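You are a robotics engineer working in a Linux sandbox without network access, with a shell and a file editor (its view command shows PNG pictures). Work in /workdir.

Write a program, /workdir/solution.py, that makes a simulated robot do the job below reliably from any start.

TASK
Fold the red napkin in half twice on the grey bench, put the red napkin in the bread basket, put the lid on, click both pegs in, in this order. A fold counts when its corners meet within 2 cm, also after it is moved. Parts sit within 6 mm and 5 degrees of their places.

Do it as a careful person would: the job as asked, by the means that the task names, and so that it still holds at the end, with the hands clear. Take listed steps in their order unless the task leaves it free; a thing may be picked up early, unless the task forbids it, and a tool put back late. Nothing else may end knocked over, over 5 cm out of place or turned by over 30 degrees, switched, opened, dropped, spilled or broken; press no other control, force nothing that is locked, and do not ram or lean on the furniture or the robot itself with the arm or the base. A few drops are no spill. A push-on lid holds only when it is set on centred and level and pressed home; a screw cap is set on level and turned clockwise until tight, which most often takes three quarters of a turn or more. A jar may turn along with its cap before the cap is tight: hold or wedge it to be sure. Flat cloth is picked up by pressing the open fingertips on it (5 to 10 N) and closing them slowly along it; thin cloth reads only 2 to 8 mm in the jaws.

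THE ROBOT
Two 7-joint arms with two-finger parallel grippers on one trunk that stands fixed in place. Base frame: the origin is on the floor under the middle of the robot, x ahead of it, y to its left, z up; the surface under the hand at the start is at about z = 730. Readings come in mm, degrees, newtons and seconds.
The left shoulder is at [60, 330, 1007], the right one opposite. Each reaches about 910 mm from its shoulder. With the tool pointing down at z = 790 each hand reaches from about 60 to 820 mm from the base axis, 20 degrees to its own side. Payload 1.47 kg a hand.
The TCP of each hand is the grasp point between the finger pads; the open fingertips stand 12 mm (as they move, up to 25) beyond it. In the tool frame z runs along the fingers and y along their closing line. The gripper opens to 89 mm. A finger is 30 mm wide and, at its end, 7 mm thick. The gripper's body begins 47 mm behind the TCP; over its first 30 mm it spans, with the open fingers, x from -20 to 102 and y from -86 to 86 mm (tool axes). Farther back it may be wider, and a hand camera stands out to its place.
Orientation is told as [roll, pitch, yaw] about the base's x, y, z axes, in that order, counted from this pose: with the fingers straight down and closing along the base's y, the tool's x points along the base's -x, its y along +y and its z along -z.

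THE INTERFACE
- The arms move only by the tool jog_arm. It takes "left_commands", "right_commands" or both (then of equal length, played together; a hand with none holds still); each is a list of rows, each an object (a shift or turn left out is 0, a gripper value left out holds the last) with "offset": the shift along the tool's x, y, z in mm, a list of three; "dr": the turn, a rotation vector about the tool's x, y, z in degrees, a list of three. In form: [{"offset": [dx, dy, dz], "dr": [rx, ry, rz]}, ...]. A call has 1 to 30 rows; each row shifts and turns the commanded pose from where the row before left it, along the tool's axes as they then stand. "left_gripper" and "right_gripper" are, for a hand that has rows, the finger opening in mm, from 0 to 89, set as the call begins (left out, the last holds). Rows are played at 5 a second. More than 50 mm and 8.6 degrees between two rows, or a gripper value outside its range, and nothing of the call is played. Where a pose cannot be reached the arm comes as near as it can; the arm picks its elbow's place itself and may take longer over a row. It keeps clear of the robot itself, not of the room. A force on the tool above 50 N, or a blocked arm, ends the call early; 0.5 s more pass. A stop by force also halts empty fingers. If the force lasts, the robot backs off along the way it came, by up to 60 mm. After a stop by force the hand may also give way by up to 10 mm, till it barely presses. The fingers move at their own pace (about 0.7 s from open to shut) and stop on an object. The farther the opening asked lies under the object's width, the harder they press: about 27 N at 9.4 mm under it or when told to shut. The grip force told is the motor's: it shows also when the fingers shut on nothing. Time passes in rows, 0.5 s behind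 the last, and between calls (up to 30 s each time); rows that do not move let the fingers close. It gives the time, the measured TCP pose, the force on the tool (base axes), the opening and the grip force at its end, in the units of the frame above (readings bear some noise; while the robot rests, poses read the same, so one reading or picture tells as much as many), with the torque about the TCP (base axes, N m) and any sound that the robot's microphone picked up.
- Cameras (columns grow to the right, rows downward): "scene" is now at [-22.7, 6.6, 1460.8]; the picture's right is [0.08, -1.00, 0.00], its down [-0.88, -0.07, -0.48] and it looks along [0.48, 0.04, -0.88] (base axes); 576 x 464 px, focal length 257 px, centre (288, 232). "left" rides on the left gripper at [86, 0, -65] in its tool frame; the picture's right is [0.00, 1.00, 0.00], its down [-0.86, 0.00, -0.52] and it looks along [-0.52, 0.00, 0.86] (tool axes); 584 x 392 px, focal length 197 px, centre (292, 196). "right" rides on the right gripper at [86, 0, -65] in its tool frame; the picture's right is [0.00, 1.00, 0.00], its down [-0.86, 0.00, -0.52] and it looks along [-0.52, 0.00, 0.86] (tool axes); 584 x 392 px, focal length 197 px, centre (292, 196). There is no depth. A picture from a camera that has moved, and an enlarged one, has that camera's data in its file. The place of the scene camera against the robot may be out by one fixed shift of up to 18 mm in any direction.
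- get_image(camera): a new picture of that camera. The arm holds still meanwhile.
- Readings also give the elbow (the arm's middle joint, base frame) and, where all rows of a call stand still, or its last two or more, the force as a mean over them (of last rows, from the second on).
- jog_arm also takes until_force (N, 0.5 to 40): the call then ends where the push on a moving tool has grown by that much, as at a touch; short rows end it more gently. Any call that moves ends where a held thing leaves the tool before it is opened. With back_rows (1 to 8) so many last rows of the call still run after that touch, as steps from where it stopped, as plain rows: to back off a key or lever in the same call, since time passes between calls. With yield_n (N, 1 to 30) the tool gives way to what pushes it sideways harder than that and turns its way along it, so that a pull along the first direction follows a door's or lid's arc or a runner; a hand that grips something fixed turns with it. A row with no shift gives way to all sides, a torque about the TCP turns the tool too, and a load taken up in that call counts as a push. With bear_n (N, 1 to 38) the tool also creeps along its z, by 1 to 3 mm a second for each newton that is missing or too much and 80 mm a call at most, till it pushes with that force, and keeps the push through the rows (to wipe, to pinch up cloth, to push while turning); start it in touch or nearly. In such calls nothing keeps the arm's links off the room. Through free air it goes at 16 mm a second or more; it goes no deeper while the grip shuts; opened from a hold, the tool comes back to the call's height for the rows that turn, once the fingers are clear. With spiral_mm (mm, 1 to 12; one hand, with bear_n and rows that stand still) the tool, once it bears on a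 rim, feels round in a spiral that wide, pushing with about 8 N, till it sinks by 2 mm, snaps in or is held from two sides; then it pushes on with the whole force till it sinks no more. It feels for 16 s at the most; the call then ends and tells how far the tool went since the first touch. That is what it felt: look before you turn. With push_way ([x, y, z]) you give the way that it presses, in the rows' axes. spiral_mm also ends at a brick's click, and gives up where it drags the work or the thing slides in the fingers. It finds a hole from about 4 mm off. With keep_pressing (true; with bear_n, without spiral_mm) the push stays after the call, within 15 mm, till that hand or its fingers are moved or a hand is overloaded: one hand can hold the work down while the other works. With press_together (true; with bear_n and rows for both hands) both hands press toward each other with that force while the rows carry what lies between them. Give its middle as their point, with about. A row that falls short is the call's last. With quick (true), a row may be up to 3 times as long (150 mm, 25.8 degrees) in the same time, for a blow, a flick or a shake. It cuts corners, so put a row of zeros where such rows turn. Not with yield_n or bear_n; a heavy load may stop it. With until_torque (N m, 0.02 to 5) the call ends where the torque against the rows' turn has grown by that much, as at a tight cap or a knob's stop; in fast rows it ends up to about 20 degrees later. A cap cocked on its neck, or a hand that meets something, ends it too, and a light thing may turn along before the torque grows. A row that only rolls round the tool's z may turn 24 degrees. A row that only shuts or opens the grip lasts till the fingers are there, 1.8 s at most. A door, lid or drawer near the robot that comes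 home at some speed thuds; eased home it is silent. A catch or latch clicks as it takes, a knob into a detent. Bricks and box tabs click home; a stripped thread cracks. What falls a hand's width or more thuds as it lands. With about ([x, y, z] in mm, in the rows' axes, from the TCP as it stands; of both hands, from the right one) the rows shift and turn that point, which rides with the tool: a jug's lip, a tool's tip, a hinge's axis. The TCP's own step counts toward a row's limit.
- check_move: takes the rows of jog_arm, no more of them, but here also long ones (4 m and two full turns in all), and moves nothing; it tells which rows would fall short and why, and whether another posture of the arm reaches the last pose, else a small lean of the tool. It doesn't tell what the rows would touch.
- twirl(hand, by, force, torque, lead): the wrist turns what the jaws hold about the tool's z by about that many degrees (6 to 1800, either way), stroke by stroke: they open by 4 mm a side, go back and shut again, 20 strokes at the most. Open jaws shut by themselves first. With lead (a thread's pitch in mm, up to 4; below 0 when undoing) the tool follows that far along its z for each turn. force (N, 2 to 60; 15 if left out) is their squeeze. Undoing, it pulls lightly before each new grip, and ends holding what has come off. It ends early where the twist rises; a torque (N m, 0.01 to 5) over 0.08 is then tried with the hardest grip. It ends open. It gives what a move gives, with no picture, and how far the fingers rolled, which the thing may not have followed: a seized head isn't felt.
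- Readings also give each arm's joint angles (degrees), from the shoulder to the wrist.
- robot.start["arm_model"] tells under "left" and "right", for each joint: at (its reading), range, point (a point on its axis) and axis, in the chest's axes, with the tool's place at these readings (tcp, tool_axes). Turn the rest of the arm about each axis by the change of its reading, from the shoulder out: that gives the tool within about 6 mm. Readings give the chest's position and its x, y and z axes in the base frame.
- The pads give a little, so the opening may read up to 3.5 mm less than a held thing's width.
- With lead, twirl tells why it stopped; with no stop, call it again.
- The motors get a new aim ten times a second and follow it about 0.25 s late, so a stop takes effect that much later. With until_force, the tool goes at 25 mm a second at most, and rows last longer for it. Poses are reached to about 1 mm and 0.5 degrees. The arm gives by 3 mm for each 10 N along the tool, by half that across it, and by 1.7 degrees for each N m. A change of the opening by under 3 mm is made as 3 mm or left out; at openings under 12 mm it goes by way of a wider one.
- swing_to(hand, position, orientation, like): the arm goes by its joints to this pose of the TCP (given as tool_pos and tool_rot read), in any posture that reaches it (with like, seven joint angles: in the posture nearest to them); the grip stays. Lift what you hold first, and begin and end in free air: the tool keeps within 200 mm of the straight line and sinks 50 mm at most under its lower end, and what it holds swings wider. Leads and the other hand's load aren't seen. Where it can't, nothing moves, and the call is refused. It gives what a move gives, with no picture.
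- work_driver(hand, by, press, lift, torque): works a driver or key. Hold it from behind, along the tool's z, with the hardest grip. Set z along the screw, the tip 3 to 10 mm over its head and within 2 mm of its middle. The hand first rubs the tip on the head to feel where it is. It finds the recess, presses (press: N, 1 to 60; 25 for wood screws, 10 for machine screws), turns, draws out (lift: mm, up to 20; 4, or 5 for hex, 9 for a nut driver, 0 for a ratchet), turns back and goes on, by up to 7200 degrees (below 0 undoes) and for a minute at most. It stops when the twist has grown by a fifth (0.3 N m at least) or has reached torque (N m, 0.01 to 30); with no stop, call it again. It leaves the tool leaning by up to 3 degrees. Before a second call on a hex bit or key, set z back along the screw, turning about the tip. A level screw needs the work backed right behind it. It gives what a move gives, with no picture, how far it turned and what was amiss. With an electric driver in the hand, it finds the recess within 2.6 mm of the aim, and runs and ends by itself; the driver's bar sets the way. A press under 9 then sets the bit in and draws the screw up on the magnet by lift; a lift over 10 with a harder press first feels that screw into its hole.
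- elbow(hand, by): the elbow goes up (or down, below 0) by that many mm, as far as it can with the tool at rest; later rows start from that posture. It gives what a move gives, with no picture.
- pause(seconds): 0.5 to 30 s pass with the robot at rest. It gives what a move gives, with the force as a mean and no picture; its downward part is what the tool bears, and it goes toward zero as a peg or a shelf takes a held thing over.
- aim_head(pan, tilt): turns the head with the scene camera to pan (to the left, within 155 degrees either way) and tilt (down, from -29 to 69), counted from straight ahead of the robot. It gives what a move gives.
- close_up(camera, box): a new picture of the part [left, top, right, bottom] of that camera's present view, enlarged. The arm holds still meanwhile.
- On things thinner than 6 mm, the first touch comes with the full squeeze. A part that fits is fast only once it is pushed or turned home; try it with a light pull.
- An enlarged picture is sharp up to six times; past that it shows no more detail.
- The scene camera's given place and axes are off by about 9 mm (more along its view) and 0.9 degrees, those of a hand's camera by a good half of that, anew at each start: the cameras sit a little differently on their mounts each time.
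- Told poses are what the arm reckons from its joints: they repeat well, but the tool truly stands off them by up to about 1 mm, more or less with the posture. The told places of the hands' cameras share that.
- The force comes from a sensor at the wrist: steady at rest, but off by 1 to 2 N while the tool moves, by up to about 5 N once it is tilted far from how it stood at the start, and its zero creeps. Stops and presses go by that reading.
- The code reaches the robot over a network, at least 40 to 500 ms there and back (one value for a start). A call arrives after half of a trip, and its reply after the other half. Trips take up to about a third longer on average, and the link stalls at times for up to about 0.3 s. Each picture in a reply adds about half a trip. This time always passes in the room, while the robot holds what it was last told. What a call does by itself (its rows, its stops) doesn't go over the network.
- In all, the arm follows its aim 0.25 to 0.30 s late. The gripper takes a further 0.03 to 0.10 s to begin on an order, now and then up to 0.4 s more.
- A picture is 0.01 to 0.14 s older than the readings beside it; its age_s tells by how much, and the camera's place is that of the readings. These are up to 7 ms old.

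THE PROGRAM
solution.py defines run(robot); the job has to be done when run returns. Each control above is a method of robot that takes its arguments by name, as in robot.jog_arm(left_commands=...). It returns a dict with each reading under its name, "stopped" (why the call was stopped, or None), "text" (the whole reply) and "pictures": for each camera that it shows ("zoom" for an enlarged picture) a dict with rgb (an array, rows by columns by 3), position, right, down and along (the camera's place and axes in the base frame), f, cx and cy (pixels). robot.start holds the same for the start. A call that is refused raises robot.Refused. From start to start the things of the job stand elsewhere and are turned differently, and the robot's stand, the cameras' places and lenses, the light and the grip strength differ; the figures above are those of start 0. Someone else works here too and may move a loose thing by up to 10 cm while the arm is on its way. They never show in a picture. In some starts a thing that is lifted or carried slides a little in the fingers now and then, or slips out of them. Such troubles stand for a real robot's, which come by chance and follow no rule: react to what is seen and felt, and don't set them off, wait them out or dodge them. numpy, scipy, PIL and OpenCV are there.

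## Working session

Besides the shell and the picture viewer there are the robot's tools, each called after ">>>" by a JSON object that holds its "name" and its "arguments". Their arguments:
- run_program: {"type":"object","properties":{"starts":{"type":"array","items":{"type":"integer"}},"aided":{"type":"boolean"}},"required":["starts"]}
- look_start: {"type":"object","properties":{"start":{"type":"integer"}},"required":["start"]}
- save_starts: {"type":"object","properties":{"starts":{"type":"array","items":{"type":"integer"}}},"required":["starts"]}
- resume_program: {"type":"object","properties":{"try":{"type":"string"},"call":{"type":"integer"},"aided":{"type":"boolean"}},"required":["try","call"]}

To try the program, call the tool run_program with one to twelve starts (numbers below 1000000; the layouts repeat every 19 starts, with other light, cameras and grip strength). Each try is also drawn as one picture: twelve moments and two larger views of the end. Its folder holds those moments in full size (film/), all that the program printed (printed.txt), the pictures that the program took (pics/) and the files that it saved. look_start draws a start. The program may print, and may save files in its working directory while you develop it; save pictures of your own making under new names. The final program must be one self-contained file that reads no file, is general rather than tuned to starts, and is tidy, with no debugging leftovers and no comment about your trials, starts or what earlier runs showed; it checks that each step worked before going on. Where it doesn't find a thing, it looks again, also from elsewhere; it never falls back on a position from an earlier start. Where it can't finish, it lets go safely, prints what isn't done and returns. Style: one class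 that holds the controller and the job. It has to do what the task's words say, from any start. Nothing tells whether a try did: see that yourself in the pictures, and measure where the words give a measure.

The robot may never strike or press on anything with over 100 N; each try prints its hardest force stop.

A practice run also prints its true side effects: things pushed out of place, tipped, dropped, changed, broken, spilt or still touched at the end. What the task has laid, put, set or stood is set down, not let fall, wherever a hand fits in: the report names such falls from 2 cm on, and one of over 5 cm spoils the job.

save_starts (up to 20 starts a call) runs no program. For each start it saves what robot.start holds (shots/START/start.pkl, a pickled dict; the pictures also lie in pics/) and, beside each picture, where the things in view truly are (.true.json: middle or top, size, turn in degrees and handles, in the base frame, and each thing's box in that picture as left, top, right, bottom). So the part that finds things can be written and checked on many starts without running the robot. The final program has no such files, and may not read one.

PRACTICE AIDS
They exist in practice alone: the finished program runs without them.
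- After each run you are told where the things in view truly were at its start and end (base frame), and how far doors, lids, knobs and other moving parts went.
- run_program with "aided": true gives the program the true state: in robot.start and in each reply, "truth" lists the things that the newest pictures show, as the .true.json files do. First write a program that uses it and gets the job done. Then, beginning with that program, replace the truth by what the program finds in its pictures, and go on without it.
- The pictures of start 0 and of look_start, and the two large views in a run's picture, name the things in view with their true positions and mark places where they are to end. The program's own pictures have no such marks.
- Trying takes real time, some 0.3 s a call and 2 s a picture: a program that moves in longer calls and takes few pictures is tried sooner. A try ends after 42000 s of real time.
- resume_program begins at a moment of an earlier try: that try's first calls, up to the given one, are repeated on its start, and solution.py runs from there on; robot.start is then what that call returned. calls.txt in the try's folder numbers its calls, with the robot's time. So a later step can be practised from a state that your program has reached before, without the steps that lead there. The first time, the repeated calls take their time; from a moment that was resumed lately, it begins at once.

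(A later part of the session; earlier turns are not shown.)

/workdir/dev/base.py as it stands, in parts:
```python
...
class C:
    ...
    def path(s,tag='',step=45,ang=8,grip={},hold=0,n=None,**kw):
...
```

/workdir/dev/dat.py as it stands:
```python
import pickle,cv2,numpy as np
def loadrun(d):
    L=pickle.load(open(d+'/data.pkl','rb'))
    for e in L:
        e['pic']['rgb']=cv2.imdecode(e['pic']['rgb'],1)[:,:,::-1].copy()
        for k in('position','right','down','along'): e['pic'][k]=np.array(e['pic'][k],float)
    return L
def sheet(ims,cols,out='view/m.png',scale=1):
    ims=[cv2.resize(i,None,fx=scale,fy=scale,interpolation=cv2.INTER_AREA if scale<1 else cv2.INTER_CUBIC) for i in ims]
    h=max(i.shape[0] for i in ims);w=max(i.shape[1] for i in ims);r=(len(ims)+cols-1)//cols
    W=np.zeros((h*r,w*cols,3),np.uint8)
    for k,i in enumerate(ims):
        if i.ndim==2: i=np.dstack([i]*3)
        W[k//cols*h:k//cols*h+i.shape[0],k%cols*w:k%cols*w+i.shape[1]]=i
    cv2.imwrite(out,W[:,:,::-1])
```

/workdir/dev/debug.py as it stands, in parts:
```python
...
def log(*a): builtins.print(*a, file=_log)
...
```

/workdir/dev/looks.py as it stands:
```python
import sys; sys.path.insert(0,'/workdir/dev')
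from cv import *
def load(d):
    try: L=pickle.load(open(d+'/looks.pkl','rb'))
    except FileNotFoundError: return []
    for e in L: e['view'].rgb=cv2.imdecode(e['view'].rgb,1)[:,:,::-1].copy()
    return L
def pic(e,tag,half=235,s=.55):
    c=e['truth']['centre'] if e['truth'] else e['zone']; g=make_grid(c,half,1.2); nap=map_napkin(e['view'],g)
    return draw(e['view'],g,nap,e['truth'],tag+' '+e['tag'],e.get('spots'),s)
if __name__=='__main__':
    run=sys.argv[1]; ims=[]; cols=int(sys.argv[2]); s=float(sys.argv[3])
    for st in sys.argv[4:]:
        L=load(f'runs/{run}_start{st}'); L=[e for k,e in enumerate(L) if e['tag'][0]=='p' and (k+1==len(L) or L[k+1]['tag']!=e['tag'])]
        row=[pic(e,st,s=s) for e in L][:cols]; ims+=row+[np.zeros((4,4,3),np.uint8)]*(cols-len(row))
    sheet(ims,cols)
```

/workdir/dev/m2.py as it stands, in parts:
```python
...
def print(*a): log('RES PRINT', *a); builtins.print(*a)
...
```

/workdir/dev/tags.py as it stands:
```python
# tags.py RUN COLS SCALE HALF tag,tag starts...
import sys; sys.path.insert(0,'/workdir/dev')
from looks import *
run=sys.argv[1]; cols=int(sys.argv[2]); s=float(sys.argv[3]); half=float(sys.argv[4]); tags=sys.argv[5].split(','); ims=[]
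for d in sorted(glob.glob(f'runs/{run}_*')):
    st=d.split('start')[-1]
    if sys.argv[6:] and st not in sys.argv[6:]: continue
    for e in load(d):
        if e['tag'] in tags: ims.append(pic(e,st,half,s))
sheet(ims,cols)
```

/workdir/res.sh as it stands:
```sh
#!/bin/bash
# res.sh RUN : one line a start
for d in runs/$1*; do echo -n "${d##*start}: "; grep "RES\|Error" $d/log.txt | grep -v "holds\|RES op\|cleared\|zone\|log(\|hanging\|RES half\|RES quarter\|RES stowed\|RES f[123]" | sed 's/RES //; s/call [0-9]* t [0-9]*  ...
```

>>> {"name": "run_program", "arguments": {"starts": [32,33,34,35,36,37,19,27,31,25,22,21], "aided": true}}

```text
start 32: the program ran to its end; ended at 697 s after 281 calls; force stops 1, the hardest at 50 N; side effects: none; picture: runs/099_start32/film.png
truly, at the start (base frame, mm): red napkin middle [426.0, 38.0, 750.0], its own corners [[520.0, 85.0, 731.0], [451.0, -18.0, 731.0], [446.0, -89.0, 735.0], [336.0, 157.0, 731.0]], 30% lying open; bread basket top [407.0, -263.0, 734.0], turned -86.0 degrees; bread basket middle [407.0, -263.0, 757.0], turned -86.0 degrees; woven basket lid middle [395.0, 505.0, 757.0], turned 59.0 degrees; red lid peg middle [395.0, 155.0, 740.0], turned -43.0 degrees; red lid peg middle [582.0, 99.0, 740.0], turned -16.0 degrees
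truly, at the end (base frame, mm): red napkin middle [437.0, 83.0, 736.0], its own corners [[559.0, 236.0, 731.0], [570.0, -79.0, 735.0], [301.0, -88.0, 731.0], [321.0, 217.0, 755.0]], 77% lying open; grey bench top [475.0, 40.0, 730.0], turned -90.0 degrees; bread basket top [407.0, -269.0, 734.0], turned -86.0 degrees; bread basket middle [407.0, -269.0, 757.0], turned -86.0 degrees; woven basket lid middle [395.0, 505.0, 757.0], turned 59.0 degrees; red lid peg middle [427.0, 329.0, 741.0], turned 92.0 degrees; red lid peg middle [622.0, 307.0, 741.0], turned 136.0 degrees
Trying again: the peg was missed
Trying again: stopped in row 12 (right hand): the arm was blocked (hand on something outside); the commanded pose is now the measured one
Trying again: the napkin was not caught
Trying again: the napkin was not caught
Trying again: the napkin was not caught
ERR

start 33: the program ran to its end; ended at 681 s after 285 calls; force stops 0; side effects: none; picture: runs/099_start33/film.png
truly, at the start (base frame, mm): red napkin middle [426.0, -62.0, 750.0], its own corners [[520.0, -15.0, 731.0], [451.0, -118.0, 731.0], [446.0, -189.0, 735.0], [336.0, 57.0, 731.0]], 30% lying open; grey bench top [475.0, -60.0, 730.0], turned -90.0 degrees; bread basket top [364.0, -414.0, 734.0], turned 17.0 degrees; bread basket middle [364.0, -414.0, 757.0], turned 17.0 degrees; woven basket lid middle [349.0, 252.0, 757.0], turned -103.0 degrees; red lid peg middle [543.0, -142.0, 740.0], turned 35.0 degrees; red lid peg middle [614.0, 323.0, 740.0], turned 94.0 degrees
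truly, at the end (base frame, mm): red napkin middle [369.0, -425.0, 738.0], its own corners [[433.0, -327.0, 738.0], [435.0, -331.0, 738.0], [428.0, -332.0, 735.0], [425.0, -326.0, 739.0]], 26% lying open; grey bench top [475.0, -60.0, 730.0], turned -90.0 degrees; bread basket middle [363.0, -413.0, 757.0], turned 18.0 degrees; woven basket lid middle [363.0, -413.0, 792.0], turned -162.0 degrees; red lid peg middle [319.0, -275.0, 774.0], turned 121.0 degrees; red lid peg middle [408.0, -551.0, 775.0], turned 25.0 degrees
Trying again: something slipped out of a hand
Trying again: something slipped out of a hand
The job is done.

start 34: the program ran to its end; ended at 597 s after 248 calls; force stops 0; side effects: none; picture: runs/099_start34/film.png
truly, at the start (base frame, mm): red napkin middle [594.0, -50.0, 749.0], its own corners [[688.0, 17.0, 731.0], [627.0, -85.0, 731.0], [610.0, -103.0, 753.0], [505.0, 56.0, 731.0]], 29% lying open; grey bench top [575.0, -10.0, 730.0], turned -90.0 degrees; bread basket top [623.0, -369.0, 734.0], turned 26.0 degrees; bread basket middle [623.0, -369.0, 757.0], turned 26.0 degrees; woven basket lid middle [492.0, 342.0, 757.0], turned 106.0 degrees; red lid peg middle [666.0, 81.0, 740.0], turned -154.0 degrees; red lid peg middle [772.0, 119.0, 740.0], turned 12.0 degrees
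truly, at the end (base frame, mm): red napkin middle [564.0, -13.0, 738.0], its own corners [[516.0, 130.0, 732.0], [643.0, -19.0, 731.0], [518.0, -89.0, 732.0], [356.0, 41.0, 731.0]], 64% lying open; grey bench top [575.0, -10.0, 730.0], turned -90.0 degrees; bread basket top [623.0, -369.0, 734.0], turned 26.0 degrees; bread basket middle [623.0, -369.0, 757.0], turned 26.0 degrees; woven basket lid middle [492.0, 342.0, 757.0], turned 106.0 degrees; red lid peg middle [716.0, 282.0, 741.0], turned -91.0 degrees; red lid peg middle [720.0, 234.0, 740.0], turned -89.0 degrees
truly, parts that move: second right window handle turns from 0 (shut) to 90 (open) degrees: 0 at the start, 0 to 0 on the way, 0 at the end; second left window handle turns from 0 (shut) to 90 (open) degrees: 0 at the start, 0 to 0 on the way, 0 at the end
Trying again: the peg was missed
Trying again: the napkin was not caught
Trying again: the lid or the basket is not seen
ERR

start 35: the program ran to its end; ended at 577 s after 223 calls; force stops 0; side effects: none; picture: runs/099_start35/film.png
truly, at the start (base frame, mm): red napkin middle [526.0, -12.0, 750.0], its own corners [[620.0, 35.0, 731.0], [551.0, -68.0, 731.0], [546.0, -139.0, 735.0], [436.0, 107.0, 731.0]], 30% lying open; grey bench top [575.0, -10.0, 730.0], turned -90.0 degrees; bread basket top [500.0, -342.0, 734.0], turned 170.0 degrees; bread basket middle [500.0, -342.0, 757.0], turned 170.0 degrees; woven basket lid middle [471.0, 366.0, 757.0], turned -93.0 degrees; red lid peg middle [775.0, 201.0, 740.0], turned -22.0 degrees; red lid peg middle [703.0, -76.0, 740.0], turned -146.0 degrees
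truly, at the end (base frame, mm): red napkin middle [553.0, 3.0, 731.0], its own corners [[727.0, 175.0, 731.0], [721.0, -159.0, 731.0], [384.0, -170.0, 740.0], [385.0, 166.0, 741.0]], 97% lying open; grey bench top [575.0, -10.0, 730.0], turned -90.0 degrees; bread basket top [500.0, -342.0, 734.0], turned 170.0 degrees; bread basket middle [500.0, -342.0, 757.0], turned 170.0 degrees; woven basket lid middle [471.0, 366.0, 757.0], turned -93.0 degrees; red lid peg middle [739.0, 272.0, 741.0], turned 6.0 degrees; red lid peg middle [704.0, -249.0, 741.0], turned 92.0 degrees
truly, parts that move: second left window handle turns from 0 (shut) to 90 (open) degrees: 0 at the start, 0 to 0 on the way, 0 at the end; second right window handle turns from 0 (shut) to 90 (open) degrees: 0 at the start, 0 to 0 on the way, 0 at the end
Trying again: something slipped out of a hand
ERR

start 36: the program ran to its end; ended at 666 s after 283 calls; force stops 1, the hardest at 50 N; side effects: none; picture: runs/099_start36/film.png
truly, at the start (base frame, mm): red napkin middle [376.0, -6.0, 752.0], its own corners [[478.0, 29.0, 731.0], [400.0, -66.0, 731.0], [357.0, -136.0, 739.0], [320.0, 113.0, 731.0]], 31% lying open; grey bench top [475.0, 40.0, 730.0], turned -90.0 degrees; bread basket top [362.0, -408.0, 734.0], turned -171.0 degrees; bread basket middle [362.0, -408.0, 757.0], turned -171.0 degrees; woven basket lid middle [366.0, 447.0, 757.0], turned 164.0 degrees; red lid peg middle [592.0, 142.0, 740.0], turned 101.0 degrees; red lid peg middle [273.0, 206.0, 740.0], turned 124.0 degrees
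truly, at the end (base frame, mm): red napkin middle [414.0, -8.0, 738.0], its own corners [[284.0, -3.0, 731.0], [538.0, -24.0, 746.0], [561.0, 30.0, 733.0], [284.0, 7.0, 731.0]], 35% lying open; grey bench top [475.0, 40.0, 730.0], turned -90.0 degrees; bread basket top [362.0, -408.0, 734.0], turned -171.0 degrees; bread basket middle [362.0, -408.0, 757.0], turned -171.0 degrees; woven basket lid middle [366.0, 447.0, 757.0], turned 164.0 degrees; red lid peg middle [622.0, 258.0, 741.0], turned 91.0 degrees; red lid peg middle [272.0, 249.0, 741.0], turned 91.0 degrees
Trying again: the peg was missed
Trying again: the napkin was not caught
Trying again: something slipped out of a hand
ERR

start 37: the program ran to its end; ended at 502 s after 232 calls; force stops 0; side effects: none; picture: runs/099_start37/film.png
truly, at the start (base frame, mm): red napkin middle [536.0, -35.0, 752.0], its own corners [[640.0, 11.0, 731.0], [572.0, -97.0, 731.0], [568.0, -71.0, 767.0], [435.0, 71.0, 731.0]], 27% lying open; grey bench top [575.0, -10.0, 730.0], turned -90.0 degrees; bread basket top [506.0, -443.0, 734.0], turned -178.0 degrees; bread basket middle [506.0, -443.0, 757.0], turned -178.0 degrees; woven basket lid middle [447.0, 371.0, 757.0], turned -179.0 degrees; red lid peg middle [590.0, 162.0, 740.0], turned 31.0 degrees; red lid peg middle [780.0, 7.0, 740.0], turned -125.0 degrees
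truly, at the end (base frame, mm): red napkin middle [661.0, -46.0, 738.0], its own corners [[641.0, -46.0, 731.0], [590.0, -209.0, 734.0], [619.0, 113.0, 736.0], [525.0, 69.0, 731.0]], 39% lying open; grey bench top [575.0, -10.0, 730.0], turned -90.0 degrees; bread basket top [506.0, -443.0, 734.0], turned -178.0 degrees; bread basket middle [506.0, -443.0, 757.0], turned -178.0 degrees; woven basket lid middle [447.0, 371.0, 757.0], turned -179.0 degrees; red lid peg middle [722.0, 238.0, 741.0], turned -46.0 degrees; red lid peg middle [710.0, 312.0, 741.0], turned -91.0 degrees
truly, parts that move: second left window handle turns from 0 (shut) to 90 (open) degrees: 0 at the start, 0 to 0 on the way, 0 at the end
Trying again: the napkin was not caught
ERR

start 19: the program ran to its end; ended at 558 s after 209 calls; force stops 0; side effects: none; picture: runs/099_start19/film.png
truly, at the start (base frame, mm): red napkin middle [426.0, 38.0, 750.0], its own corners [[520.0, 85.0, 731.0], [451.0, -18.0, 731.0], [446.0, -89.0, 735.0], [336.0, 157.0, 731.0]], 30% lying open; grey bench top [475.0, 40.0, 730.0], turned -90.0 degrees; bread basket top [450.0, -345.0, 734.0], turned -55.0 degrees; bread basket middle [450.0, -345.0, 757.0], turned -55.0 degrees; woven basket lid middle [383.0, 411.0, 757.0], turned -104.0 degrees; red lid peg middle [394.0, 187.0, 740.0], turned 7.0 degrees; red lid peg middle [235.0, 171.0, 740.0], turned -21.0 degrees
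truly, at the end (base frame, mm): red napkin middle [403.0, 6.0, 731.0], its own corners [[566.0, -168.0, 731.0], [241.0, -160.0, 733.0], [249.0, 176.0, 731.0], [575.0, 165.0, 731.0]], 97% lying open; grey bench top [475.0, 40.0, 730.0], turned -90.0 degrees; bread basket top [450.0, -345.0, 734.0], turned -55.0 degrees; bread basket middle [450.0, -345.0, 757.0], turned -55.0 degrees; woven basket lid middle [383.0, 411.0, 757.0], turned -104.0 degrees; red lid peg middle [625.0, 257.0, 741.0], turned -46.0 degrees; red lid peg middle [279.0, 253.0, 741.0], turned -46.0 degrees
ERR

start 27: the program ran to its end; ended at 673 s after 284 calls; force stops 0; side effects: none; picture: runs/099_start27/film.png
truly, at the start (base frame, mm): red napkin middle [694.0, -37.0, 753.0], its own corners [[778.0, 8.0, 731.0], [728.0, -110.0, 731.0], [712.0, -175.0, 731.0], [622.0, 50.0, 731.0]], 30% lying open; grey bench top [725.0, -60.0, 730.0], turned -90.0 degrees; bread basket top [651.0, -429.0, 734.0], turned -115.0 degrees; bread basket middle [651.0, -429.0, 757.0], turned -115.0 degrees; woven basket lid middle [683.0, 369.0, 757.0], turned 31.0 degrees; red lid peg middle [723.0, 25.0, 740.0], turned -171.0 degrees; red lid peg middle [647.0, 99.0, 740.0], turned 36.0 degrees
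truly, at the end (base frame, mm): red napkin middle [656.0, -70.0, 734.0], its own corners [[819.0, 97.0, 731.0], [486.0, 81.0, 731.0], [505.0, -246.0, 731.0], [772.0, -217.0, 733.0]], 86% lying open; grey bench top [725.0, -60.0, 730.0], turned -90.0 degrees; bread basket middle [651.0, -429.0, 757.0], turned -115.0 degrees; woven basket lid middle [683.0, 369.0, 757.0], turned 31.0 degrees; red lid peg middle [581.0, 200.0, 741.0], turned 92.0 degrees
truly, parts that move: second right window handle turns from 0 (shut) to 90 (open) degrees: 0 at the start, 0 to 0 on the way, 0 at the end; second left window handle turns from 0 (shut) to 90 (open) degrees: 0 at the start, 0 to 0 on the way, 0 at the end
Trying again: the napkin was not caught
Trying again: the napkin was not caught
Trying again: the napkin was not caught
Trying again: the napkin was not caught
Trying again: the napkin was not caught
ERR

start 31: the program ran to its end; ended at 533 s after 229 calls; force stops 1, the hardest at 50 N; side effects: none; picture: runs/099_start31/film.png
truly, at the start (base frame, mm): red napkin middle [487.0, 25.0, 752.0], its own corners [[596.0, 49.0, 731.0], [514.0, -28.0, 731.0], [513.0, -47.0, 752.0], [441.0, 119.0, 731.0]], 25% lying open; grey bench top [525.0, 40.0, 730.0], turned -90.0 degrees; bread basket top [549.0, -293.0, 734.0], turned -135.0 degrees; bread basket middle [549.0, -293.0, 757.0], turned -135.0 degrees; woven basket lid middle [550.0, 480.0, 757.0], turned -76.0 degrees; red lid peg middle [314.0, 85.0, 740.0], turned -36.0 degrees; red lid peg middle [293.0, 251.0, 740.0], turned 140.0 degrees
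truly, at the end (base frame, mm): red napkin middle [595.0, 3.0, 737.0], its own corners [[564.0, -49.0, 731.0], [415.0, 44.0, 743.0], [658.0, 222.0, 731.0], [512.0, -74.0, 735.0]], 49% lying open; grey bench top [525.0, 40.0, 730.0], turned -90.0 degrees; bread basket top [549.0, -293.0, 734.0], turned -135.0 degrees; bread basket middle [549.0, -293.0, 757.0], turned -135.0 degrees; woven basket lid middle [550.0, 480.0, 757.0], turned -76.0 degrees; red lid peg middle [379.0, 304.0, 741.0], turned 136.0 degrees; red lid peg middle [308.0, 303.0, 741.0], turned 92.0 degrees
Trying again: the napkin was not caught
Trying again: the napkin was not caught
ERR

start 25: the program ran to its end; ended at 628 s after 248 calls; force stops 0; side effects: none; picture: runs/099_start25/film.png
truly, at the start (base frame, mm): red napkin middle [458.0, 159.0, 755.0], its own corners [[562.0, 190.0, 732.0], [476.0, 106.0, 730.0], [470.0, 123.0, 753.0], [383.0, 271.0, 731.0]], 27% lying open; grey bench top [475.0, 140.0, 730.0], turned -90.0 degrees; bread basket top [446.0, -278.0, 734.0], turned 143.0 degrees; bread basket middle [446.0, -278.0, 757.0], turned 143.0 degrees; woven basket lid middle [339.0, 449.0, 757.0], turned 6.0 degrees; red lid peg middle [582.0, 475.0, 740.0], turned 138.0 degrees; red lid peg middle [682.0, 176.0, 740.0], turned -163.0 degrees
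truly, at the end (base frame, mm): red napkin middle [523.0, 64.0, 735.0], its own corners [[390.0, -119.0, 731.0], [365.0, 216.0, 731.0], [652.0, 239.0, 731.0], [681.0, -86.0, 731.0]], 83% lying open; grey bench top [475.0, 140.0, 730.0], turned -90.0 degrees; bread basket top [446.0, -278.0, 734.0], turned 143.0 degrees; bread basket middle [446.0, -278.0, 757.0], turned 143.0 degrees; woven basket lid middle [339.0, 449.0, 757.0], turned 6.0 degrees; red lid peg middle [582.0, 475.0, 740.0], turned 138.0 degrees; red lid peg middle [621.0, 327.0, 741.0], turned 136.0 degrees
truly, parts that move: second left window handle turns from 0 (shut) to 90 (open) degrees: 0 at the start, 0 to 0 on the way, 0 at the end; second right window handle turns from 0 (shut) to 90 (open) degrees: 0 at the start, 0 to 0 on the way, 0 at the end
Trying again: the napkin was not caught
Trying again: the napkin was not caught
Trying again: the napkin slipped out
ERR

start 22: the program ran to its end; ended at 603 s after 269 calls; force stops 0; side effects: none; picture: runs/099_start22/film.png
truly, at the start (base frame, mm): red napkin middle [404.0, 1.0, 751.0], its own corners [[472.0, 85.0, 732.0], [430.0, -34.0, 730.0], [445.0, -37.0, 731.0], [356.0, 54.0, 731.0]], 20% lying open; grey bench top [475.0, -10.0, 730.0], turned -90.0 degrees; bread basket top [458.0, -444.0, 734.0], turned 134.0 degrees; bread basket middle [458.0, -444.0, 757.0], turned 134.0 degrees; woven basket lid middle [377.0, 337.0, 757.0], turned -94.0 degrees; red lid peg middle [705.0, 162.0, 740.0], turned 73.0 degrees; red lid peg middle [691.0, 292.0, 740.0], turned 101.0 degrees
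truly, at the end (base frame, mm): red napkin middle [482.0, -44.0, 745.0], its own corners [[614.0, -103.0, 735.0], [451.0, -42.0, 769.0], [486.0, 19.0, 737.0], [469.0, -92.0, 731.0]], 20% lying open; grey bench top [475.0, -10.0, 730.0], turned -90.0 degrees; bread basket top [458.0, -444.0, 734.0], turned 134.0 degrees; bread basket middle [458.0, -444.0, 757.0], turned 134.0 degrees; woven basket lid middle [377.0, 337.0, 757.0], turned -94.0 degrees; red lid peg middle [622.0, 221.0, 741.0], turned -103.0 degrees; red lid peg middle [691.0, 292.0, 740.0], turned 101.0 degrees
Trying again: the peg was missed
ERR

start 21: the program ran to its end; ended at 590 s after 272 calls; force stops 0; side effects: none; picture: runs/099_start21/film.png
truly, at the start (base frame, mm): red napkin middle [526.0, -34.0, 748.0], its own corners [[641.0, 12.0, 734.0], [553.0, -87.0, 731.0], [552.0, -162.0, 749.0], [427.0, 89.0, 731.0]], 32% lying open; bread basket top [602.0, -346.0, 734.0], turned -153.0 degrees; bread basket middle [602.0, -346.0, 757.0], turned -153.0 degrees; woven basket lid middle [458.0, 342.0, 757.0], turned 16.0 degrees; red lid peg middle [607.0, 93.0, 740.0], turned 148.0 degrees; red lid peg middle [692.0, 43.0, 740.0], turned -157.0 degrees
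truly, at the end (base frame, mm): red napkin middle [455.0, 0.0, 732.0], its own corners [[286.0, -165.0, 737.0], [610.0, -153.0, 731.0], [627.0, 171.0, 732.0], [302.0, 170.0, 730.0]], 98% lying open; grey bench top [575.0, -10.0, 730.0], turned -90.0 degrees; bread basket top [602.0, -346.0, 734.0], turned -153.0 degrees; bread basket middle [602.0, -346.0, 757.0], turned -153.0 degrees; woven basket lid middle [459.0, 370.0, 757.0], turned 16.0 degrees; red lid peg middle [717.0, 247.0, 741.0], turned -91.0 degrees; red lid peg middle [707.0, 313.0, 741.0], turned 91.0 degrees
truly, parts that move: second right window handle turns from 0 (shut) to 90 (open) degrees: 0 at the start, 0 to 0 on the way, 0 at the end; second left window handle turns from 0 (shut) to 90 (open) degrees: 0 at the start, 0 to 0 on the way, 0 at the end
Trying again: the napkin was not caught
Trying again: the napkin was not caught
ERR
```

```bash
cd /workdir; sed -i 's/\\|RES f\[123\]/\\|RES f[123]\\|RES curl/' res.sh; ./res.sh 099
```

```text
19: p0s 0.3|p1 0.7|p1s 0.8|p2 0.98|p2s 1.0|curl c3 true 1.0 seen -1 dir 44|half true 13 seen 18|TOP|p1 0.97|p1s 1.0|curl c3 true 1.0 seen 1 dir -44|half true 2 seen 7|quarter true 50 seen 37|TOP|p1 0.53|TOP|p2 0.69|p2s 0.69|p3 0.83|p3s 0.87|
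21: p0s 0.32|p1 0.6|p1s 0.6|TOP|!the napkin was not caught|p2s 0.67|TOP|!the napkin was not caught|p3s 0.72|p4 0.97|p4s 1.0|curl c1 true 2.0 seen 1 dir -45|half true 9 seen 11|quarter true 49 seen 47|TOP|p1 0.62|p1s 0.62|TOP|p2 0.63|p2s 0.63|TOP|p3 0.72|p3s 0.71|p4 0.95|p4s 0.98|p5 0.99|p5s 0.98|
22: p0s 0.2|!the peg was missed|p0s 0.2|p1 0.39|p2 0.48|p3 0.95|p3s 0.97|p4 0.97|p4s 0.97|p5 0.97|p5s 1.0|curl c3 true 21.0 seen 20 dir -45|FLIP|p6 0.92|p6s 0.92|p7 0.89|p7s 0.91|p8 0.99|p8s 1.0|curl c1 true 1.0 seen 1 dir 44|half true 9 seen 12|quarter true 41 seen 7|
25: p0s 0.27|p1 0.51|p2 0.95|p2s 1.0|curl c1 true 9.0 seen 7 dir -46|half true 7 seen 8|quarter true 23 seen 25|TOP|!the napkin was not caught|p1s 0.27|TOP|p2 0.49|p3 0.66|p3s 0.66|TOP|!the napkin was not caught|p4s 0.63|TOP|p5 0.87|p5s 0.99|curl c3 true 1.0 seen 0 dir -46|half true 12 seen 12|!the napkin slipped out|half true 26 seen 99|TOP|
27: p0s 0.3|p1 0.87|p1s 0.89|p2 0.87|p2s 0.89|p3 0.97|p3s 0.97|p4 1.0|curl c3 true 8.0 seen -1 dir 44|!the napkin was not caught|p4s 0.68|TOP|!the napkin was not caught|p5s 0.62|TOP|!the napkin was not caught|p6s 0.64|TOP|!the napkin was not caught|p7s 0.61|TOP|p8 0.87|p8s 0.96|curl c3 true 10.0 seen 3 dir 43|!the napkin was not caught|p8s 0.68|TOP|p9 0.92|p9s 0.97|curl c3 true 6.0 seen 0 dir 43|half true 29 seen 29|TOP|
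31: p0s 0.25|p1 0.51|p2 0.38|TOP|p3 0.46|p4 0.61|p4s 0.83|p5 0.97|p5s 0.96|p6 0.96|p6s 1.0|curl c2 true 5.0 seen 3 dir -45|half true 8 seen 10|quarter true 16 seen 29|TOP|!the napkin was not caught|p1s 0.21|TOP|!the napkin was not caught|p2s 0.21|TOP|
32: p0s 0.3|p1 0.71|p1s 0.89|!the peg was missed|p1s 0.89|!row 12 (right hand): the arm was blocked (hand on|p2s 0.73|!the napkin was not caught|p3s 0.77|p4 1.0|p4s 1.0|curl c1 true 1.0 seen -2 dir 45|half true 56 seen 22|TOP|!the napkin was not caught|p1s 0.5|TOP|p2 0.52|TOP|p3 0.86|p3s 0.97|p4 0.98|p4s 0.97|!the napkin was not caught|p5s 0.9|
33: p0s 0.3|p1 0.64|p1s 0.79|p2 0.98|p2s 1.0|curl c3 true 3.0 seen 1 dir 44|half true 2 seen 13|quarter true 13 seen 7|stowed true 11 seen 9|part True min 27|part True min 30|!something slipped out of a hand|part True min 38|!something slipped out of a hand|part True min 44|PRINT The job is done.|
34: p0s 0.29|!the peg was missed|p0s 0.29|p1 0.76|p1s 0.98|curl c1 true 3.0 seen 4 dir -47|half true 14 seen 14|quarter true 150 seen 99|TOP|p1 0.74|p1s 0.74|p2 0.5|TOP|!the napkin was not caught|!the lid or the basket is not seen|p3s 0.5|TOP|p4 0.71|p4s 0.86|p5 0.97|curl c1 true 10.0 seen 10 dir 43|half true 13 seen 13|quarter true 23 seen 19|TOP|
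35: p0s 0.3|!something slipped out of a hand|p0s 0.3|p1 0.63|p1s 0.63|TOP|p2 0.93|p2s 0.97|p3 0.98|p3s 0.99|p4 0.98|p4s 0.99|curl c1 true 1.0 seen -1 dir 43|half true 5 seen 9|quarter true 8 seen 11|p0s 0.23|TOP|p1 0.74|p1s 0.74|p2 0.96|
36: p0s 0.31|!the peg was missed|p0s 0.31|p1 0.81|p1s 0.97|curl c1 true 7.0 seen 3 dir -43|half true 12 seen 15|quarter true 18 seen 25|TOP|!the napkin was not caught|p1s 0.27|TOP|p2 0.57|p3 0.98|p3s 0.99|curl c1 true 22.0 seen 20 dir -45|FLIP|p4 0.99|p4s 1.0|p5 0.98|p5s 1.0|p6 1.0|p6s 1.0|p7 0.99|p7s 1.0|curl c2 true 1.0 seen -1 dir 45|!something slipped out of a hand|
37: p0s 0.27|p1 0.69|p1s 0.88|!the napkin was not caught|p2s 0.72|p3 0.87|p3s 0.89|p4 0.99|curl c1 true 1.0 seen 5 dir -45|half true 5 seen 9|quarter true 9 seen 12|p0s 0.23|TOP|p1 0.26|TOP|p2 0.35|p3 0.37|TOP|
```

```bash
cd /workdir; python3 dev/tags.py 099 4 1.0 135 quarter; cp view/m.png view/q.png; cat dev/tipsheet.py; python3 - <<'EOF'
import sys,glob,cv2; sys.path.insert(0,'/workdir/dev')
from dat import *
ims=[]
for f in sorted(glob.glob('runs/099_*/tip_*.png')):
    im=cv2.imread(f)[:,:,::-1].copy(); cv2.putText(im,f.split('start')[1][:2],(480,30),0,1,(255,255,0),2); ims.append(im)
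sheet(ims,4,scale=.65)
EOF
```

```text
import sys,glob,cv2,numpy as np
cols=int(sys.argv[1]); s=float(sys.argv[2]); ims=[]
for r in sys.argv[3:]:
    for d in sorted(glob.glob('/workdir/runs/'+r+'*')):
        row=[cv2.resize(cv2.imread(f),(int(584*s),int(392*s)),interpolation=cv2.INTER_AREA) for f in sorted(glob.glob(d+'/tip_*.png'))]
        ims+=row+[np.zeros((int(392*s),int(584*s),3),np.uint8)]*(-len(row)%cols)
cv2.imwrite('/workdir/view/m.png',np.vstack([np.hstack(ims[k:k+cols]) for k in range(0,len(ims),cols)]))
```

View /workdir/view/q.png

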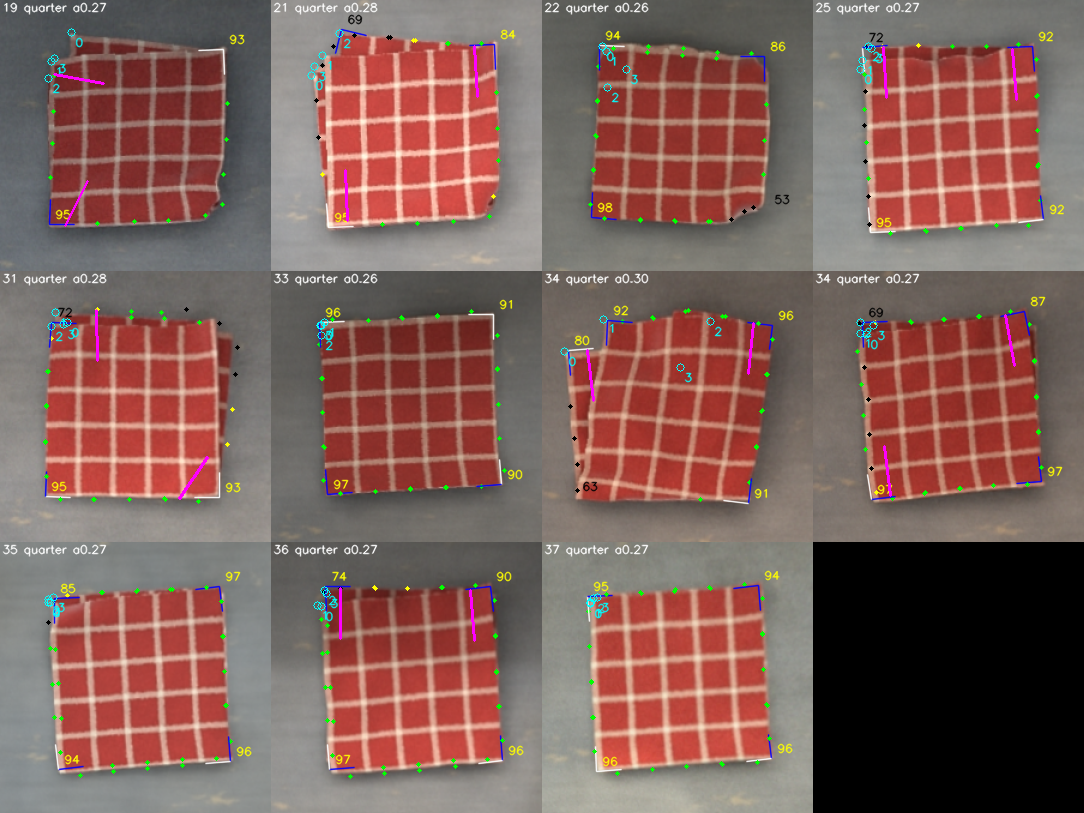

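View /workdir/view/m.png

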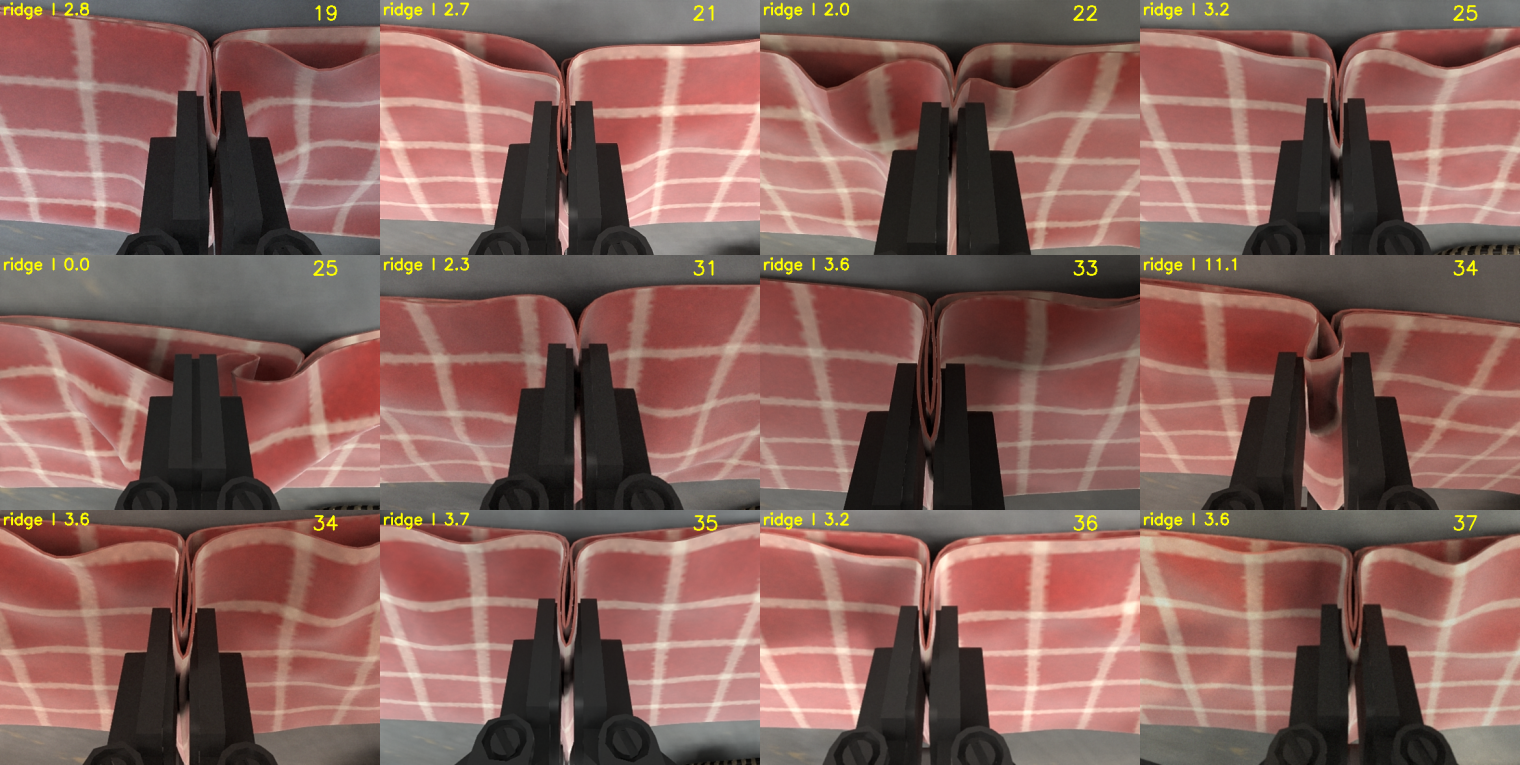

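```bash
cd /workdir; cat > dev/f2.py <<'EOF'
import sys,re,glob
for run in sys.argv[1:]:
  for d in sorted(glob.glob(f'/workdir/runs/{run}_*')):
    L=open(d+'/log.txt').read().split('\n'); on=False
    for k,l in enumerate(L):
        if 'RES === half' in l: txt=d.split('/')[-1]+' '+l[8:]; on=True
        if on and l.startswith('#') and 'fold_again' in l and ('rightG=0' in l or 'leftG=0' in l or 'pinch jog' in l or 'press/hold' in l):
            m=re.match(r'\s+(.) \[(.*?)\] y.*?l\[(.*?)\] F\[(.*?)\].*o(\S+)',L[k+1]); txt+='\n      '+l.split()[0]+' '+l.split()[1]+' '+m[1]+' '+m[2]+' lean '+m[3]+' F '+m[4]+' '+m[5]
        if on and 'RES hanging' in l: txt+='\n      '+l[4:]
        if on and ('RES === quarter' in l or 'PRINT' in l): print(txt,'\n      ',l[4:]); on=False
EOF
python3 dev/f2.py 099 | cut -c1-170
```

```text
099_start19 half true 2 seen 7
      #138 368.5 r 398.3 -20.8 734.2 lean  8. 13. F -1.1, -2.8, 9.8 48.0/2
      #139 374.4 r 401.2 -20.2 736.4 lean  8. 14. F 0.7, -1.0, 12.0 3.6/8
      #140 375.7 r 397.2 -21.5 740.1 lean  8. 13. F -0.3, -0.7, -0.1 2.0/2
      #143 383.2 l 438.5  51.9 748.2 lean  -8. -14. F 0.1, 0.0, 0.6 2.8/28
      hanging [[689, 72, 3], [688, 97, 33], [685, 90, 35], [707, 75, 36]] max 39 open 0.08 top 199.0 op 2.8 2.0 
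       === quarter true 50 seen 37
099_start21 half true 9 seen 11
      #154 308.0 r 488.8 -47.9 732.3 lean  8. 14. F -2.5, -2.5, 14.2 47.9/3
      #155 313.6 r 490.3 -47.1 734.4 lean  8. 14. F -0.4, -0.2, 12.4 3.1/9
      #156 315.3 r 485.9 -49.1 738.2 lean  8. 14. F 0.0, 0.7, -0.1 2.4/7
      #159 322.0 l 527.9  22.5 749.1 lean  -8. -13. F -0.7, 0.4, 2.2 2.7/28
      hanging [[718, 94, 38], [747, 79, 31], [739, 64, 6], [719, 90, 38]] max 48 open 0.06 top 202.0 op 2.7 2.4 
       === quarter true 49 seen 47
099_start22 half true 9 seen 12
      #231 519.9 r 397.6 -76.7 732.5 lean  8. 13. F -3.1, -1.6, 14.5 47.5/3
      #232 525.6 r 397.8 -76.1 734.3 lean  8. 13. F -3.0, 0.3, 13.1 2.4/6
      #233 526.5 r 396.6 -77.5 740.7 lean  8. 13. F 0.0, 0.0, 0.0 2.4/6
      #236 533.5 l 439.9  -5.8 747.9 lean  -8. -13. F -0.5, -0.3, 0.7 2.0/28
      hanging [[679, 39, 10], [686, 32, 21], [659, 30, 17], [669, 31, 11]] max 27 open 0.06 top 199.0 op 2.0 2.0 
       === quarter true 41 seen 7
099_start25 half true 7 seen 8
      #84 212.9 r 406.6   8.8 732.6 lean  8. 14. F -1.2, -2.9, 12.1 48.1/1
      #85 218.7 r 408.1  10.3 734.3 lean  8. 14. F 0.8, -0.3, 12.2 5.1/5
      #86 219.7 r 405.5   8.6 738.7 lean  8. 14. F 0.7, -0.1, 0.4 3.5/2
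      #89 229.1 l 442.9  77.  747.3 lean  -8. -14. F -0.1, 0.2, 1.3 3.2/22
      hanging [[671, 167, 30], [699, 163, 33], [698, 156, 15], [669, 154, 15]] max 36 open 0.06 top 198.0 op 2.7 3.5 
       === quarter true 23 seen 25
099_start25 half true 12 seen 12
      #216 557.7 r 401.7  10.5 732.5 lean  8. 13. F -1.5, -3.2, 13.4 48.3/2
      #217 563.5 r 402.7  11.9 734.8 lean  8. 14. F -0.6, 0.8, 12.8 5.9/6
      #218 565.0 r 400.7   9.2 740.1 lean  8. 13. F 0.5, -0.4, 1.0 1.9/22
      #221 572.0 l 442.9  82.2 748.  lean  -8. -13. F 0.0, -0.1, 0.5 0.0/18 
       PRINT Trying again: the napkin slipped out
099_start31 half true 8 seen 10
      #157 372.7 r 487.   23.7 733.2 lean  8. 14. F -2.4, -2.0, 11.7 47.9/3
      #158 375.2 r 489.   25.  734.7 lean  8. 14. F -0.4, -0.8, 12.8 1.9/28
      #159 376.1 r 486.2  22.7 738.4 lean  8. 14. F 0.3, 0.2, 0.7 1.9/28
      #162 382.8 l 527.   95.4 747.8 lean  -8. -14. F 0.0, 0.5, -0.1 2.3/28
      hanging [[694, 114, 9], [710, 122, 8], [710, 122, 19], [693, 114, 22]] max 23 open 0.08 top 194.0 op 2.3 1.9 
       === quarter true 16 seen 29
099_start32 half true 56 seen 22 
       PRINT Trying again: the napkin was not caught
099_start33 half true 2 seen 13
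      #107 260.1 r  400.6 -113.8  733.  lean  7. 13. F -3.2, -2.9, 16.5 48.0/3
      #108 263.1 r  401.2 -112.3  734.7 lean  8. 14. F -1.2, 0.2, 13.5 3.1/28
      #109 264.2 r  399.  -113.8  740.7 lean  7. 13. F -0.3, 0.2, 0.0 2.9/28
      #112 271.9 l 442.6 -39.9 748.4 lean  -7. -13. F -0.3, 0.1, 0.3 3.6/28
      hanging [[685, 24, 25], [682, 21, 26], [683, 26, 34], [693, 26, 31]] max 13 open 0.05 top 201.0 op 3.6 2.9 
       === quarter true 13 seen 7
099_start34 half true 14 seen 14
      #104 235.7 r 493.1 -71.3 733.5 lean  8. 14. F -2.6, -2.3, 13.3 47.7/3
      #105 241.4 r 492.8 -69.7 735.1 lean  8. 14. F -2.1, 0.3, 11.8 4.0/9
      #106 242.4 r 491.7 -71.7 739.7 lean  8. 14. F 0.4, -0.7, 0.1 3.6/8
      #109 249.6 l 531.1  -1.  747.4 lean  -8. -14. F 0.5, -0.7, -0.5 11.1/28
      hanging [[726, 57, 34], [754, 27, 13], [692, -50, 2], [668, -31, 1]] max 116 open 0.1 top 197.0 op 11.5 3.6 
       === quarter true 150 seen 99
099_start34 half true 13 seen 13
      #222 527.8 r 488.8 -75.  733.1 lean  8. 14. F -2.4, -2.2, 11.3 47.2/2
      #223 533.6 r 490.  -74.6 734.8 lean  8. 14. F -1.9, -1.2, 14.1 3.6/9
      #224 534.6 r 487.7 -74.1 740.6 lean  8. 14. F 0.4, -0.5, 0.7 3.6/8
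      #227 542.0 l 528.   -3.2 748.3 lean  -8. -14. F 0.6, -0.9, -0.6 3.6/28
      hanging [[713, 66, 32], [763, 58, 45], [742, 65, 25], [715, 56, 30]] max 52 open 0.06 top 199.0 op 3.1 3.6 
       === quarter true 23 seen 19
099_start35 half true 5 seen 9
      #148 378.6 r 490.4 -48.6 733.3 lean  8. 13. F -3.2, -2.4, 12.6 48.1/3
      #149 384.5 r 490.7 -46.5 734.6 lean  8. 13. F -2.2, 0.9, 11.1 3.7/12
      #150 385.6 r 489.4 -50.  739.3 lean  8. 13. F -0.4, -0.2, -0.2 3.7/12
      #153 395.0 l 531.3  22.8 748.3 lean  -7. -13. F 0.3, -0.6, -0.1 3.7/28
      hanging [[726, 95, 28], [745, 94, 36], [743, 95, 28], [725, 93, 25]] max 22 open 0.06 top 200.0 op 3.7 3.7 
       === quarter true 8 seen 11
099_start36 half true 12 seen 15
      #100 225.1 r 404.6 -50.3 733.4 lean  8. 13. F -3.0, -2.5, 12.8 47.2/2
      #101 227.7 r 405.6 -47.9 735.1 lean  8. 13. F -2.5, 1.2, 11.6 2.7/28
      #102 228.6 r 404.1 -51.6 740.9 lean  8. 13. F -0.4, 0.2, -0.4 2.7/28
      #105 235.7 l 446.7  22.5 749.6 lean  -8. -13. F -1.4, 0.6, 2.6 3.2/28
      hanging [[668, 89, 28], [701, 91, 36], [685, 85, 16], [672, 83, 20]] max 34 open 0.06 top 197.0 op 2.7 2.7 
       === quarter true 18 seen 25
099_start37 half true 5 seen 9
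      #146 310.5 r 474.4 -87.6 732.7 lean  7. 13. F -2.3, -2.4, 12.9 48.0/2
      #147 312.5 r 476.8 -86.7 734.8 lean  8. 13. F 1.6, -1.1, 12.9 7.2/14
      #148 313.3 r 472.  -87.4 738.5 lean  7. 13. F 0.4, 0.0, -0.5 4.0/7
      #151 321.6 l 512.5 -13.7 747.6 lean  -7. -13. F 0.0, -0.6, 0.0 3.6/25
      hanging [[721, 75, 27], [733, 74, 32], [722, 69, 26], [720, 69, 25]] max 15 open 0.05 top 198.0 op 3.6 4.0 
       === quarter true 9 seen 12
```

```bash
cd /workdir; python3 dev/f2.py 089 | cut -c1-170 | grep -v "^ *#.*/[0-3]$"; ls runs | tr '\n' ' ' | sed 's/_start/_/g' | fold -w 220 | tail -8
```

```text
089_start20 half 6
      #112 264.9 r 446.7 -67.9 734.9 lean  8. 14. F -0.8, 0.4, 12.0 3.6/9
      #113 265.9 r 444.  -70.2 739.  lean  8. 14. F 0.3, 0.0, -0.4 3.6/9
      #116 273.6 l 485.7   1.6 749.  lean  -8. -13. F -0.5, 0.2, 0.0 4.1/25
      hanging [[688, 88, 26], [722, 91, 35], [708, 86, 30], [689, 86, 25]] max 35 open 0.06 top 199.0 op 4.1 3.6 
       === quarter 13
089_start21 half 8
      #203 468.2 r 492.4 -48.3 734.3 lean  8. 13. F -2.1, -0.1, 13.1 3.1/10
      #204 469.1 r 490.5 -50.8 738.8 lean  8. 13. F 0.6, 0.8, 0.6 2.4/8
      #207 475.8 l 531.5  22.9 747.3 lean  -8. -13. F -0.9, 0.4, 0.1 2.7/28
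      hanging [[753, 49, 11], [739, 71, 50], [754, 82, 44], [739, 42, 4]] max 58 open 0.08 top 199.0 op 2.7 2.4 
       === quarter 76
089_start23 half 7
      #149 342.6 r 465.9  57.1 735.8 lean  8. 13. F -0.4, 0.8, 11.6 2.7/28
      #150 343.7 r 464.7  54.  739.5 lean  8. 13. F -0.2, 0.3, -0.7 2.7/27
      #153 350.4 l 508.9 126.8 747.8 lean  -8. -13. F -0.5, -0.1, 0.0 3.6/28
      hanging [[726, 157, 25], [714, 158, 35], [739, 160, 29], [735, 155, 27]] max 25 open 0.06 top 201.0 op 3.6 2.7 
       === quarter 32
089_start24 half 6
      #70 152.2 r 515.4 -53.7 735.  lean  8. 13. F -1.4, 0.3, 11.9 3.6/6
      #71 153.1 r 512.9 -55.6 738.6 lean  8. 13. F -0.3, -0.1, 0.0 3.6/6
      #74 160.1 l 553.6  18.4 749.3 lean  -8. -13. F -0.8, 0.1, 1.6 3.1/28
      hanging [[736, 85, 28], [771, 86, 32], [766, 81, 24], [745, 82, 24]] max 35 open 0.06 top 196.0 op 3.1 3.6 
       === quarter 11
089_start24 half 6
      #193 441.4 r 518.1 -54.3 735.2 lean  8. 14. F -1.2, 1.0, 12.0 2.9/28
      #194 442.3 r 514.9 -57.5 738.3 lean  8. 14. F 0.1, -0.8, -0.5 2.9/27
      #197 449.1 l 554.8  16.3 747.1 lean  -8. -14. F -0.2, 0.3, 1.0 3.1/28
      hanging [[772, 90, 33], [768, 83, 26], [747, 82, 28], [742, 88, 36]] max 30 open 0.06 top 202.0 op 3.1 2.9 
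       === quarter 13
089_start26 half 7
      #79 179.3 r 445.3  19.5 734.9 lean  8. 14. F -2.2, -0.1, 12.0 2.9/28
      #80 180.2 r 443.7  17.7 739.3 lean  8. 14. F -0.7, 0.4, 0.5 2.9/28
      #83 187.0 l 483.6  89.5 748.2 lean  -8. -14. F 1.3, 0.1, -0.5 3.6/28
      hanging [[698, 138, 25], [699, 141, 35], [707, 130, 27], [704, 134, 26]] max 15 open 0.06 top 200.0 op 3.6 2.9 
       === quarter 17
089_start27 half 12
      #106 235.3 r  621.7 -125.6  736.5 lean  9. 14. F 3.1, -0.5, 12.9 6.8/19
      #107 236.5 r  616.7 -125.2  740.4 lean  8. 14. F 1.3, -0.3, 2.3 2.4/27
      #110 244.3 l 656.4 -53.9 747.6 lean  -8. -14. F -0.4, 0.1, -0.4 0.0/22
      hanging [[700, -44, 2], [797, -77, 5], [805, -108, 1], [695, -75, 5]] max 122 open 0.13 top 187.0 op 0.0 2.4 
       PRINT Trying again: the napkin slipped out
089_start27 half 46 
       PRINT Trying again: the napkin is not seen
089_start28 half 17 
       PRINT Trying again: the napkin was not caught
089_start28 half 13
      #216 453.5 r 423.6  56.1 734.7 lean  8. 14. F -0.7, 0.6, 12.5 3.3/28
      #217 454.3 r 420.   54.6 738.1 lean  8. 14. F -0.6, 1.8, -0.3 3.0/28
      #220 460.3 l 461.5 126.2 748.9 lean  -8. -14. F -0.2, 0.2, 0.6 3.7/28
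      hanging [[682, 229, 27], [683, 229, 23], [685, 229, 28], [671, 235, 39]] max 20 open 0.06 top 198.0 op 3.7 3.0 
       === quarter 28
089_start29 half 7
      #79 187.3 r 447.  -47.4 736.1 lean  8. 13. F -0.9, -0.7, 12.0 3.2/28
      #80 188.3 r 442.8 -49.7 740.8 lean  8. 13. F -0.2, -0.1, -0.3 2.8/28
      #83 195.4 l 484.2  23.2 749.  lean  -8. -14. F 1.0, -0.7, 1.4 3.6/28
      hanging [[685, 87, 27], [718, 95, 33], [710, 91, 26], [691, 84, 24]] max 34 open 0.06 top 198.0 op 3.6 2.8 
       === quarter 12
089_start30 half 9
      #105 236.3 r 512.3 -35.2 734.8 lean  8. 13. F -3.3, 1.1, 13.4 3.2/27
      #106 237.1 r 510.5 -37.4 739.8 lean  8. 13. F -0.2, 0.7, 0.0 2.7/27
      #109 244.0 l 551.3  36.5 747.5 lean  -8. -13. F 0.1, 0.0, 0.0 3.2/26
      hanging [[739, 76, 30], [733, 80, 40], [763, 87, 33], [754, 82, 30]] max 31 open 0.06 top 203.0 op 3.2 2.7 
       === quarter 13
002_0 003_0 004_0 004_19 004_38 004_57 005_0 005_114 005_133 005_152 005_171 005_19 005_190 005_209 005_38 005_57 005_76 005_95 006_171 007_171 008_171 009_171 010_171 011_171 012_0 012_114 012_133 012_152 012_171 012_19
 012_190 012_209 012_38 012_57 012_76 012_95 013_171 014_171 015_171 016_171 017_171 018_171 019_171 020_171 021_171 022_171 023_171 024_171 025_171 026_20 026_21 026_22 026_23 026_24 026_25 026_26 026_27 026_28 026_29 0
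26_30 026_31 027_20 027_24 027_26 028_20 028_26 029_26 030_26 031_26 032_26 033_26 034_26 035_26 036_26 037_26 038_26 039_20 040_20 040_21 040_22 040_23 040_24 040_25 040_26 040_27 040_28 040_29 040_30 040_31 041_20 041_
21 041_22 041_23 041_24 041_25 041_26 041_27 041_28 041_29 041_30 041_31 042_30 043_22 043_30 043_32 043_33 043_34 043_35 043_36 043_37 044_30 045_30 046_33 047_33 048_33 048_34 048_46 048_53 049_22 049_30 049_32 049_33 
049_34 049_35 049_36 049_37 050_34 051_35 052_35 053_35 054_35 055_35 056_35 057_35 058_20 058_21 058_22 058_23 058_24 058_25 058_26 058_27 058_28 058_29 058_30 058_31 059_21 060_30 061_28 062_28 063_24 064_28 065_21 066
_30 067_21 068_21 069_28 070_30 071_21 072_28 073_30 074_21 075_28 076_30 077_21 078_28 079_30 080_21 081_28 082_30 083_21 084_28 085_30 086_21 087_28 088_30 089_20 089_21 089_22 089_23 089_24 089_25 089_26 089_27 089_28
 089_29 089_30 089_31 090_24 091_24 092_24 093_24 094_24 095_24 096_24 097_25 098_25 099_19 099_21 099_22 099_25 099_27 099_31 099_32 099_33 099_34 099_35 099_36 099_37 
```

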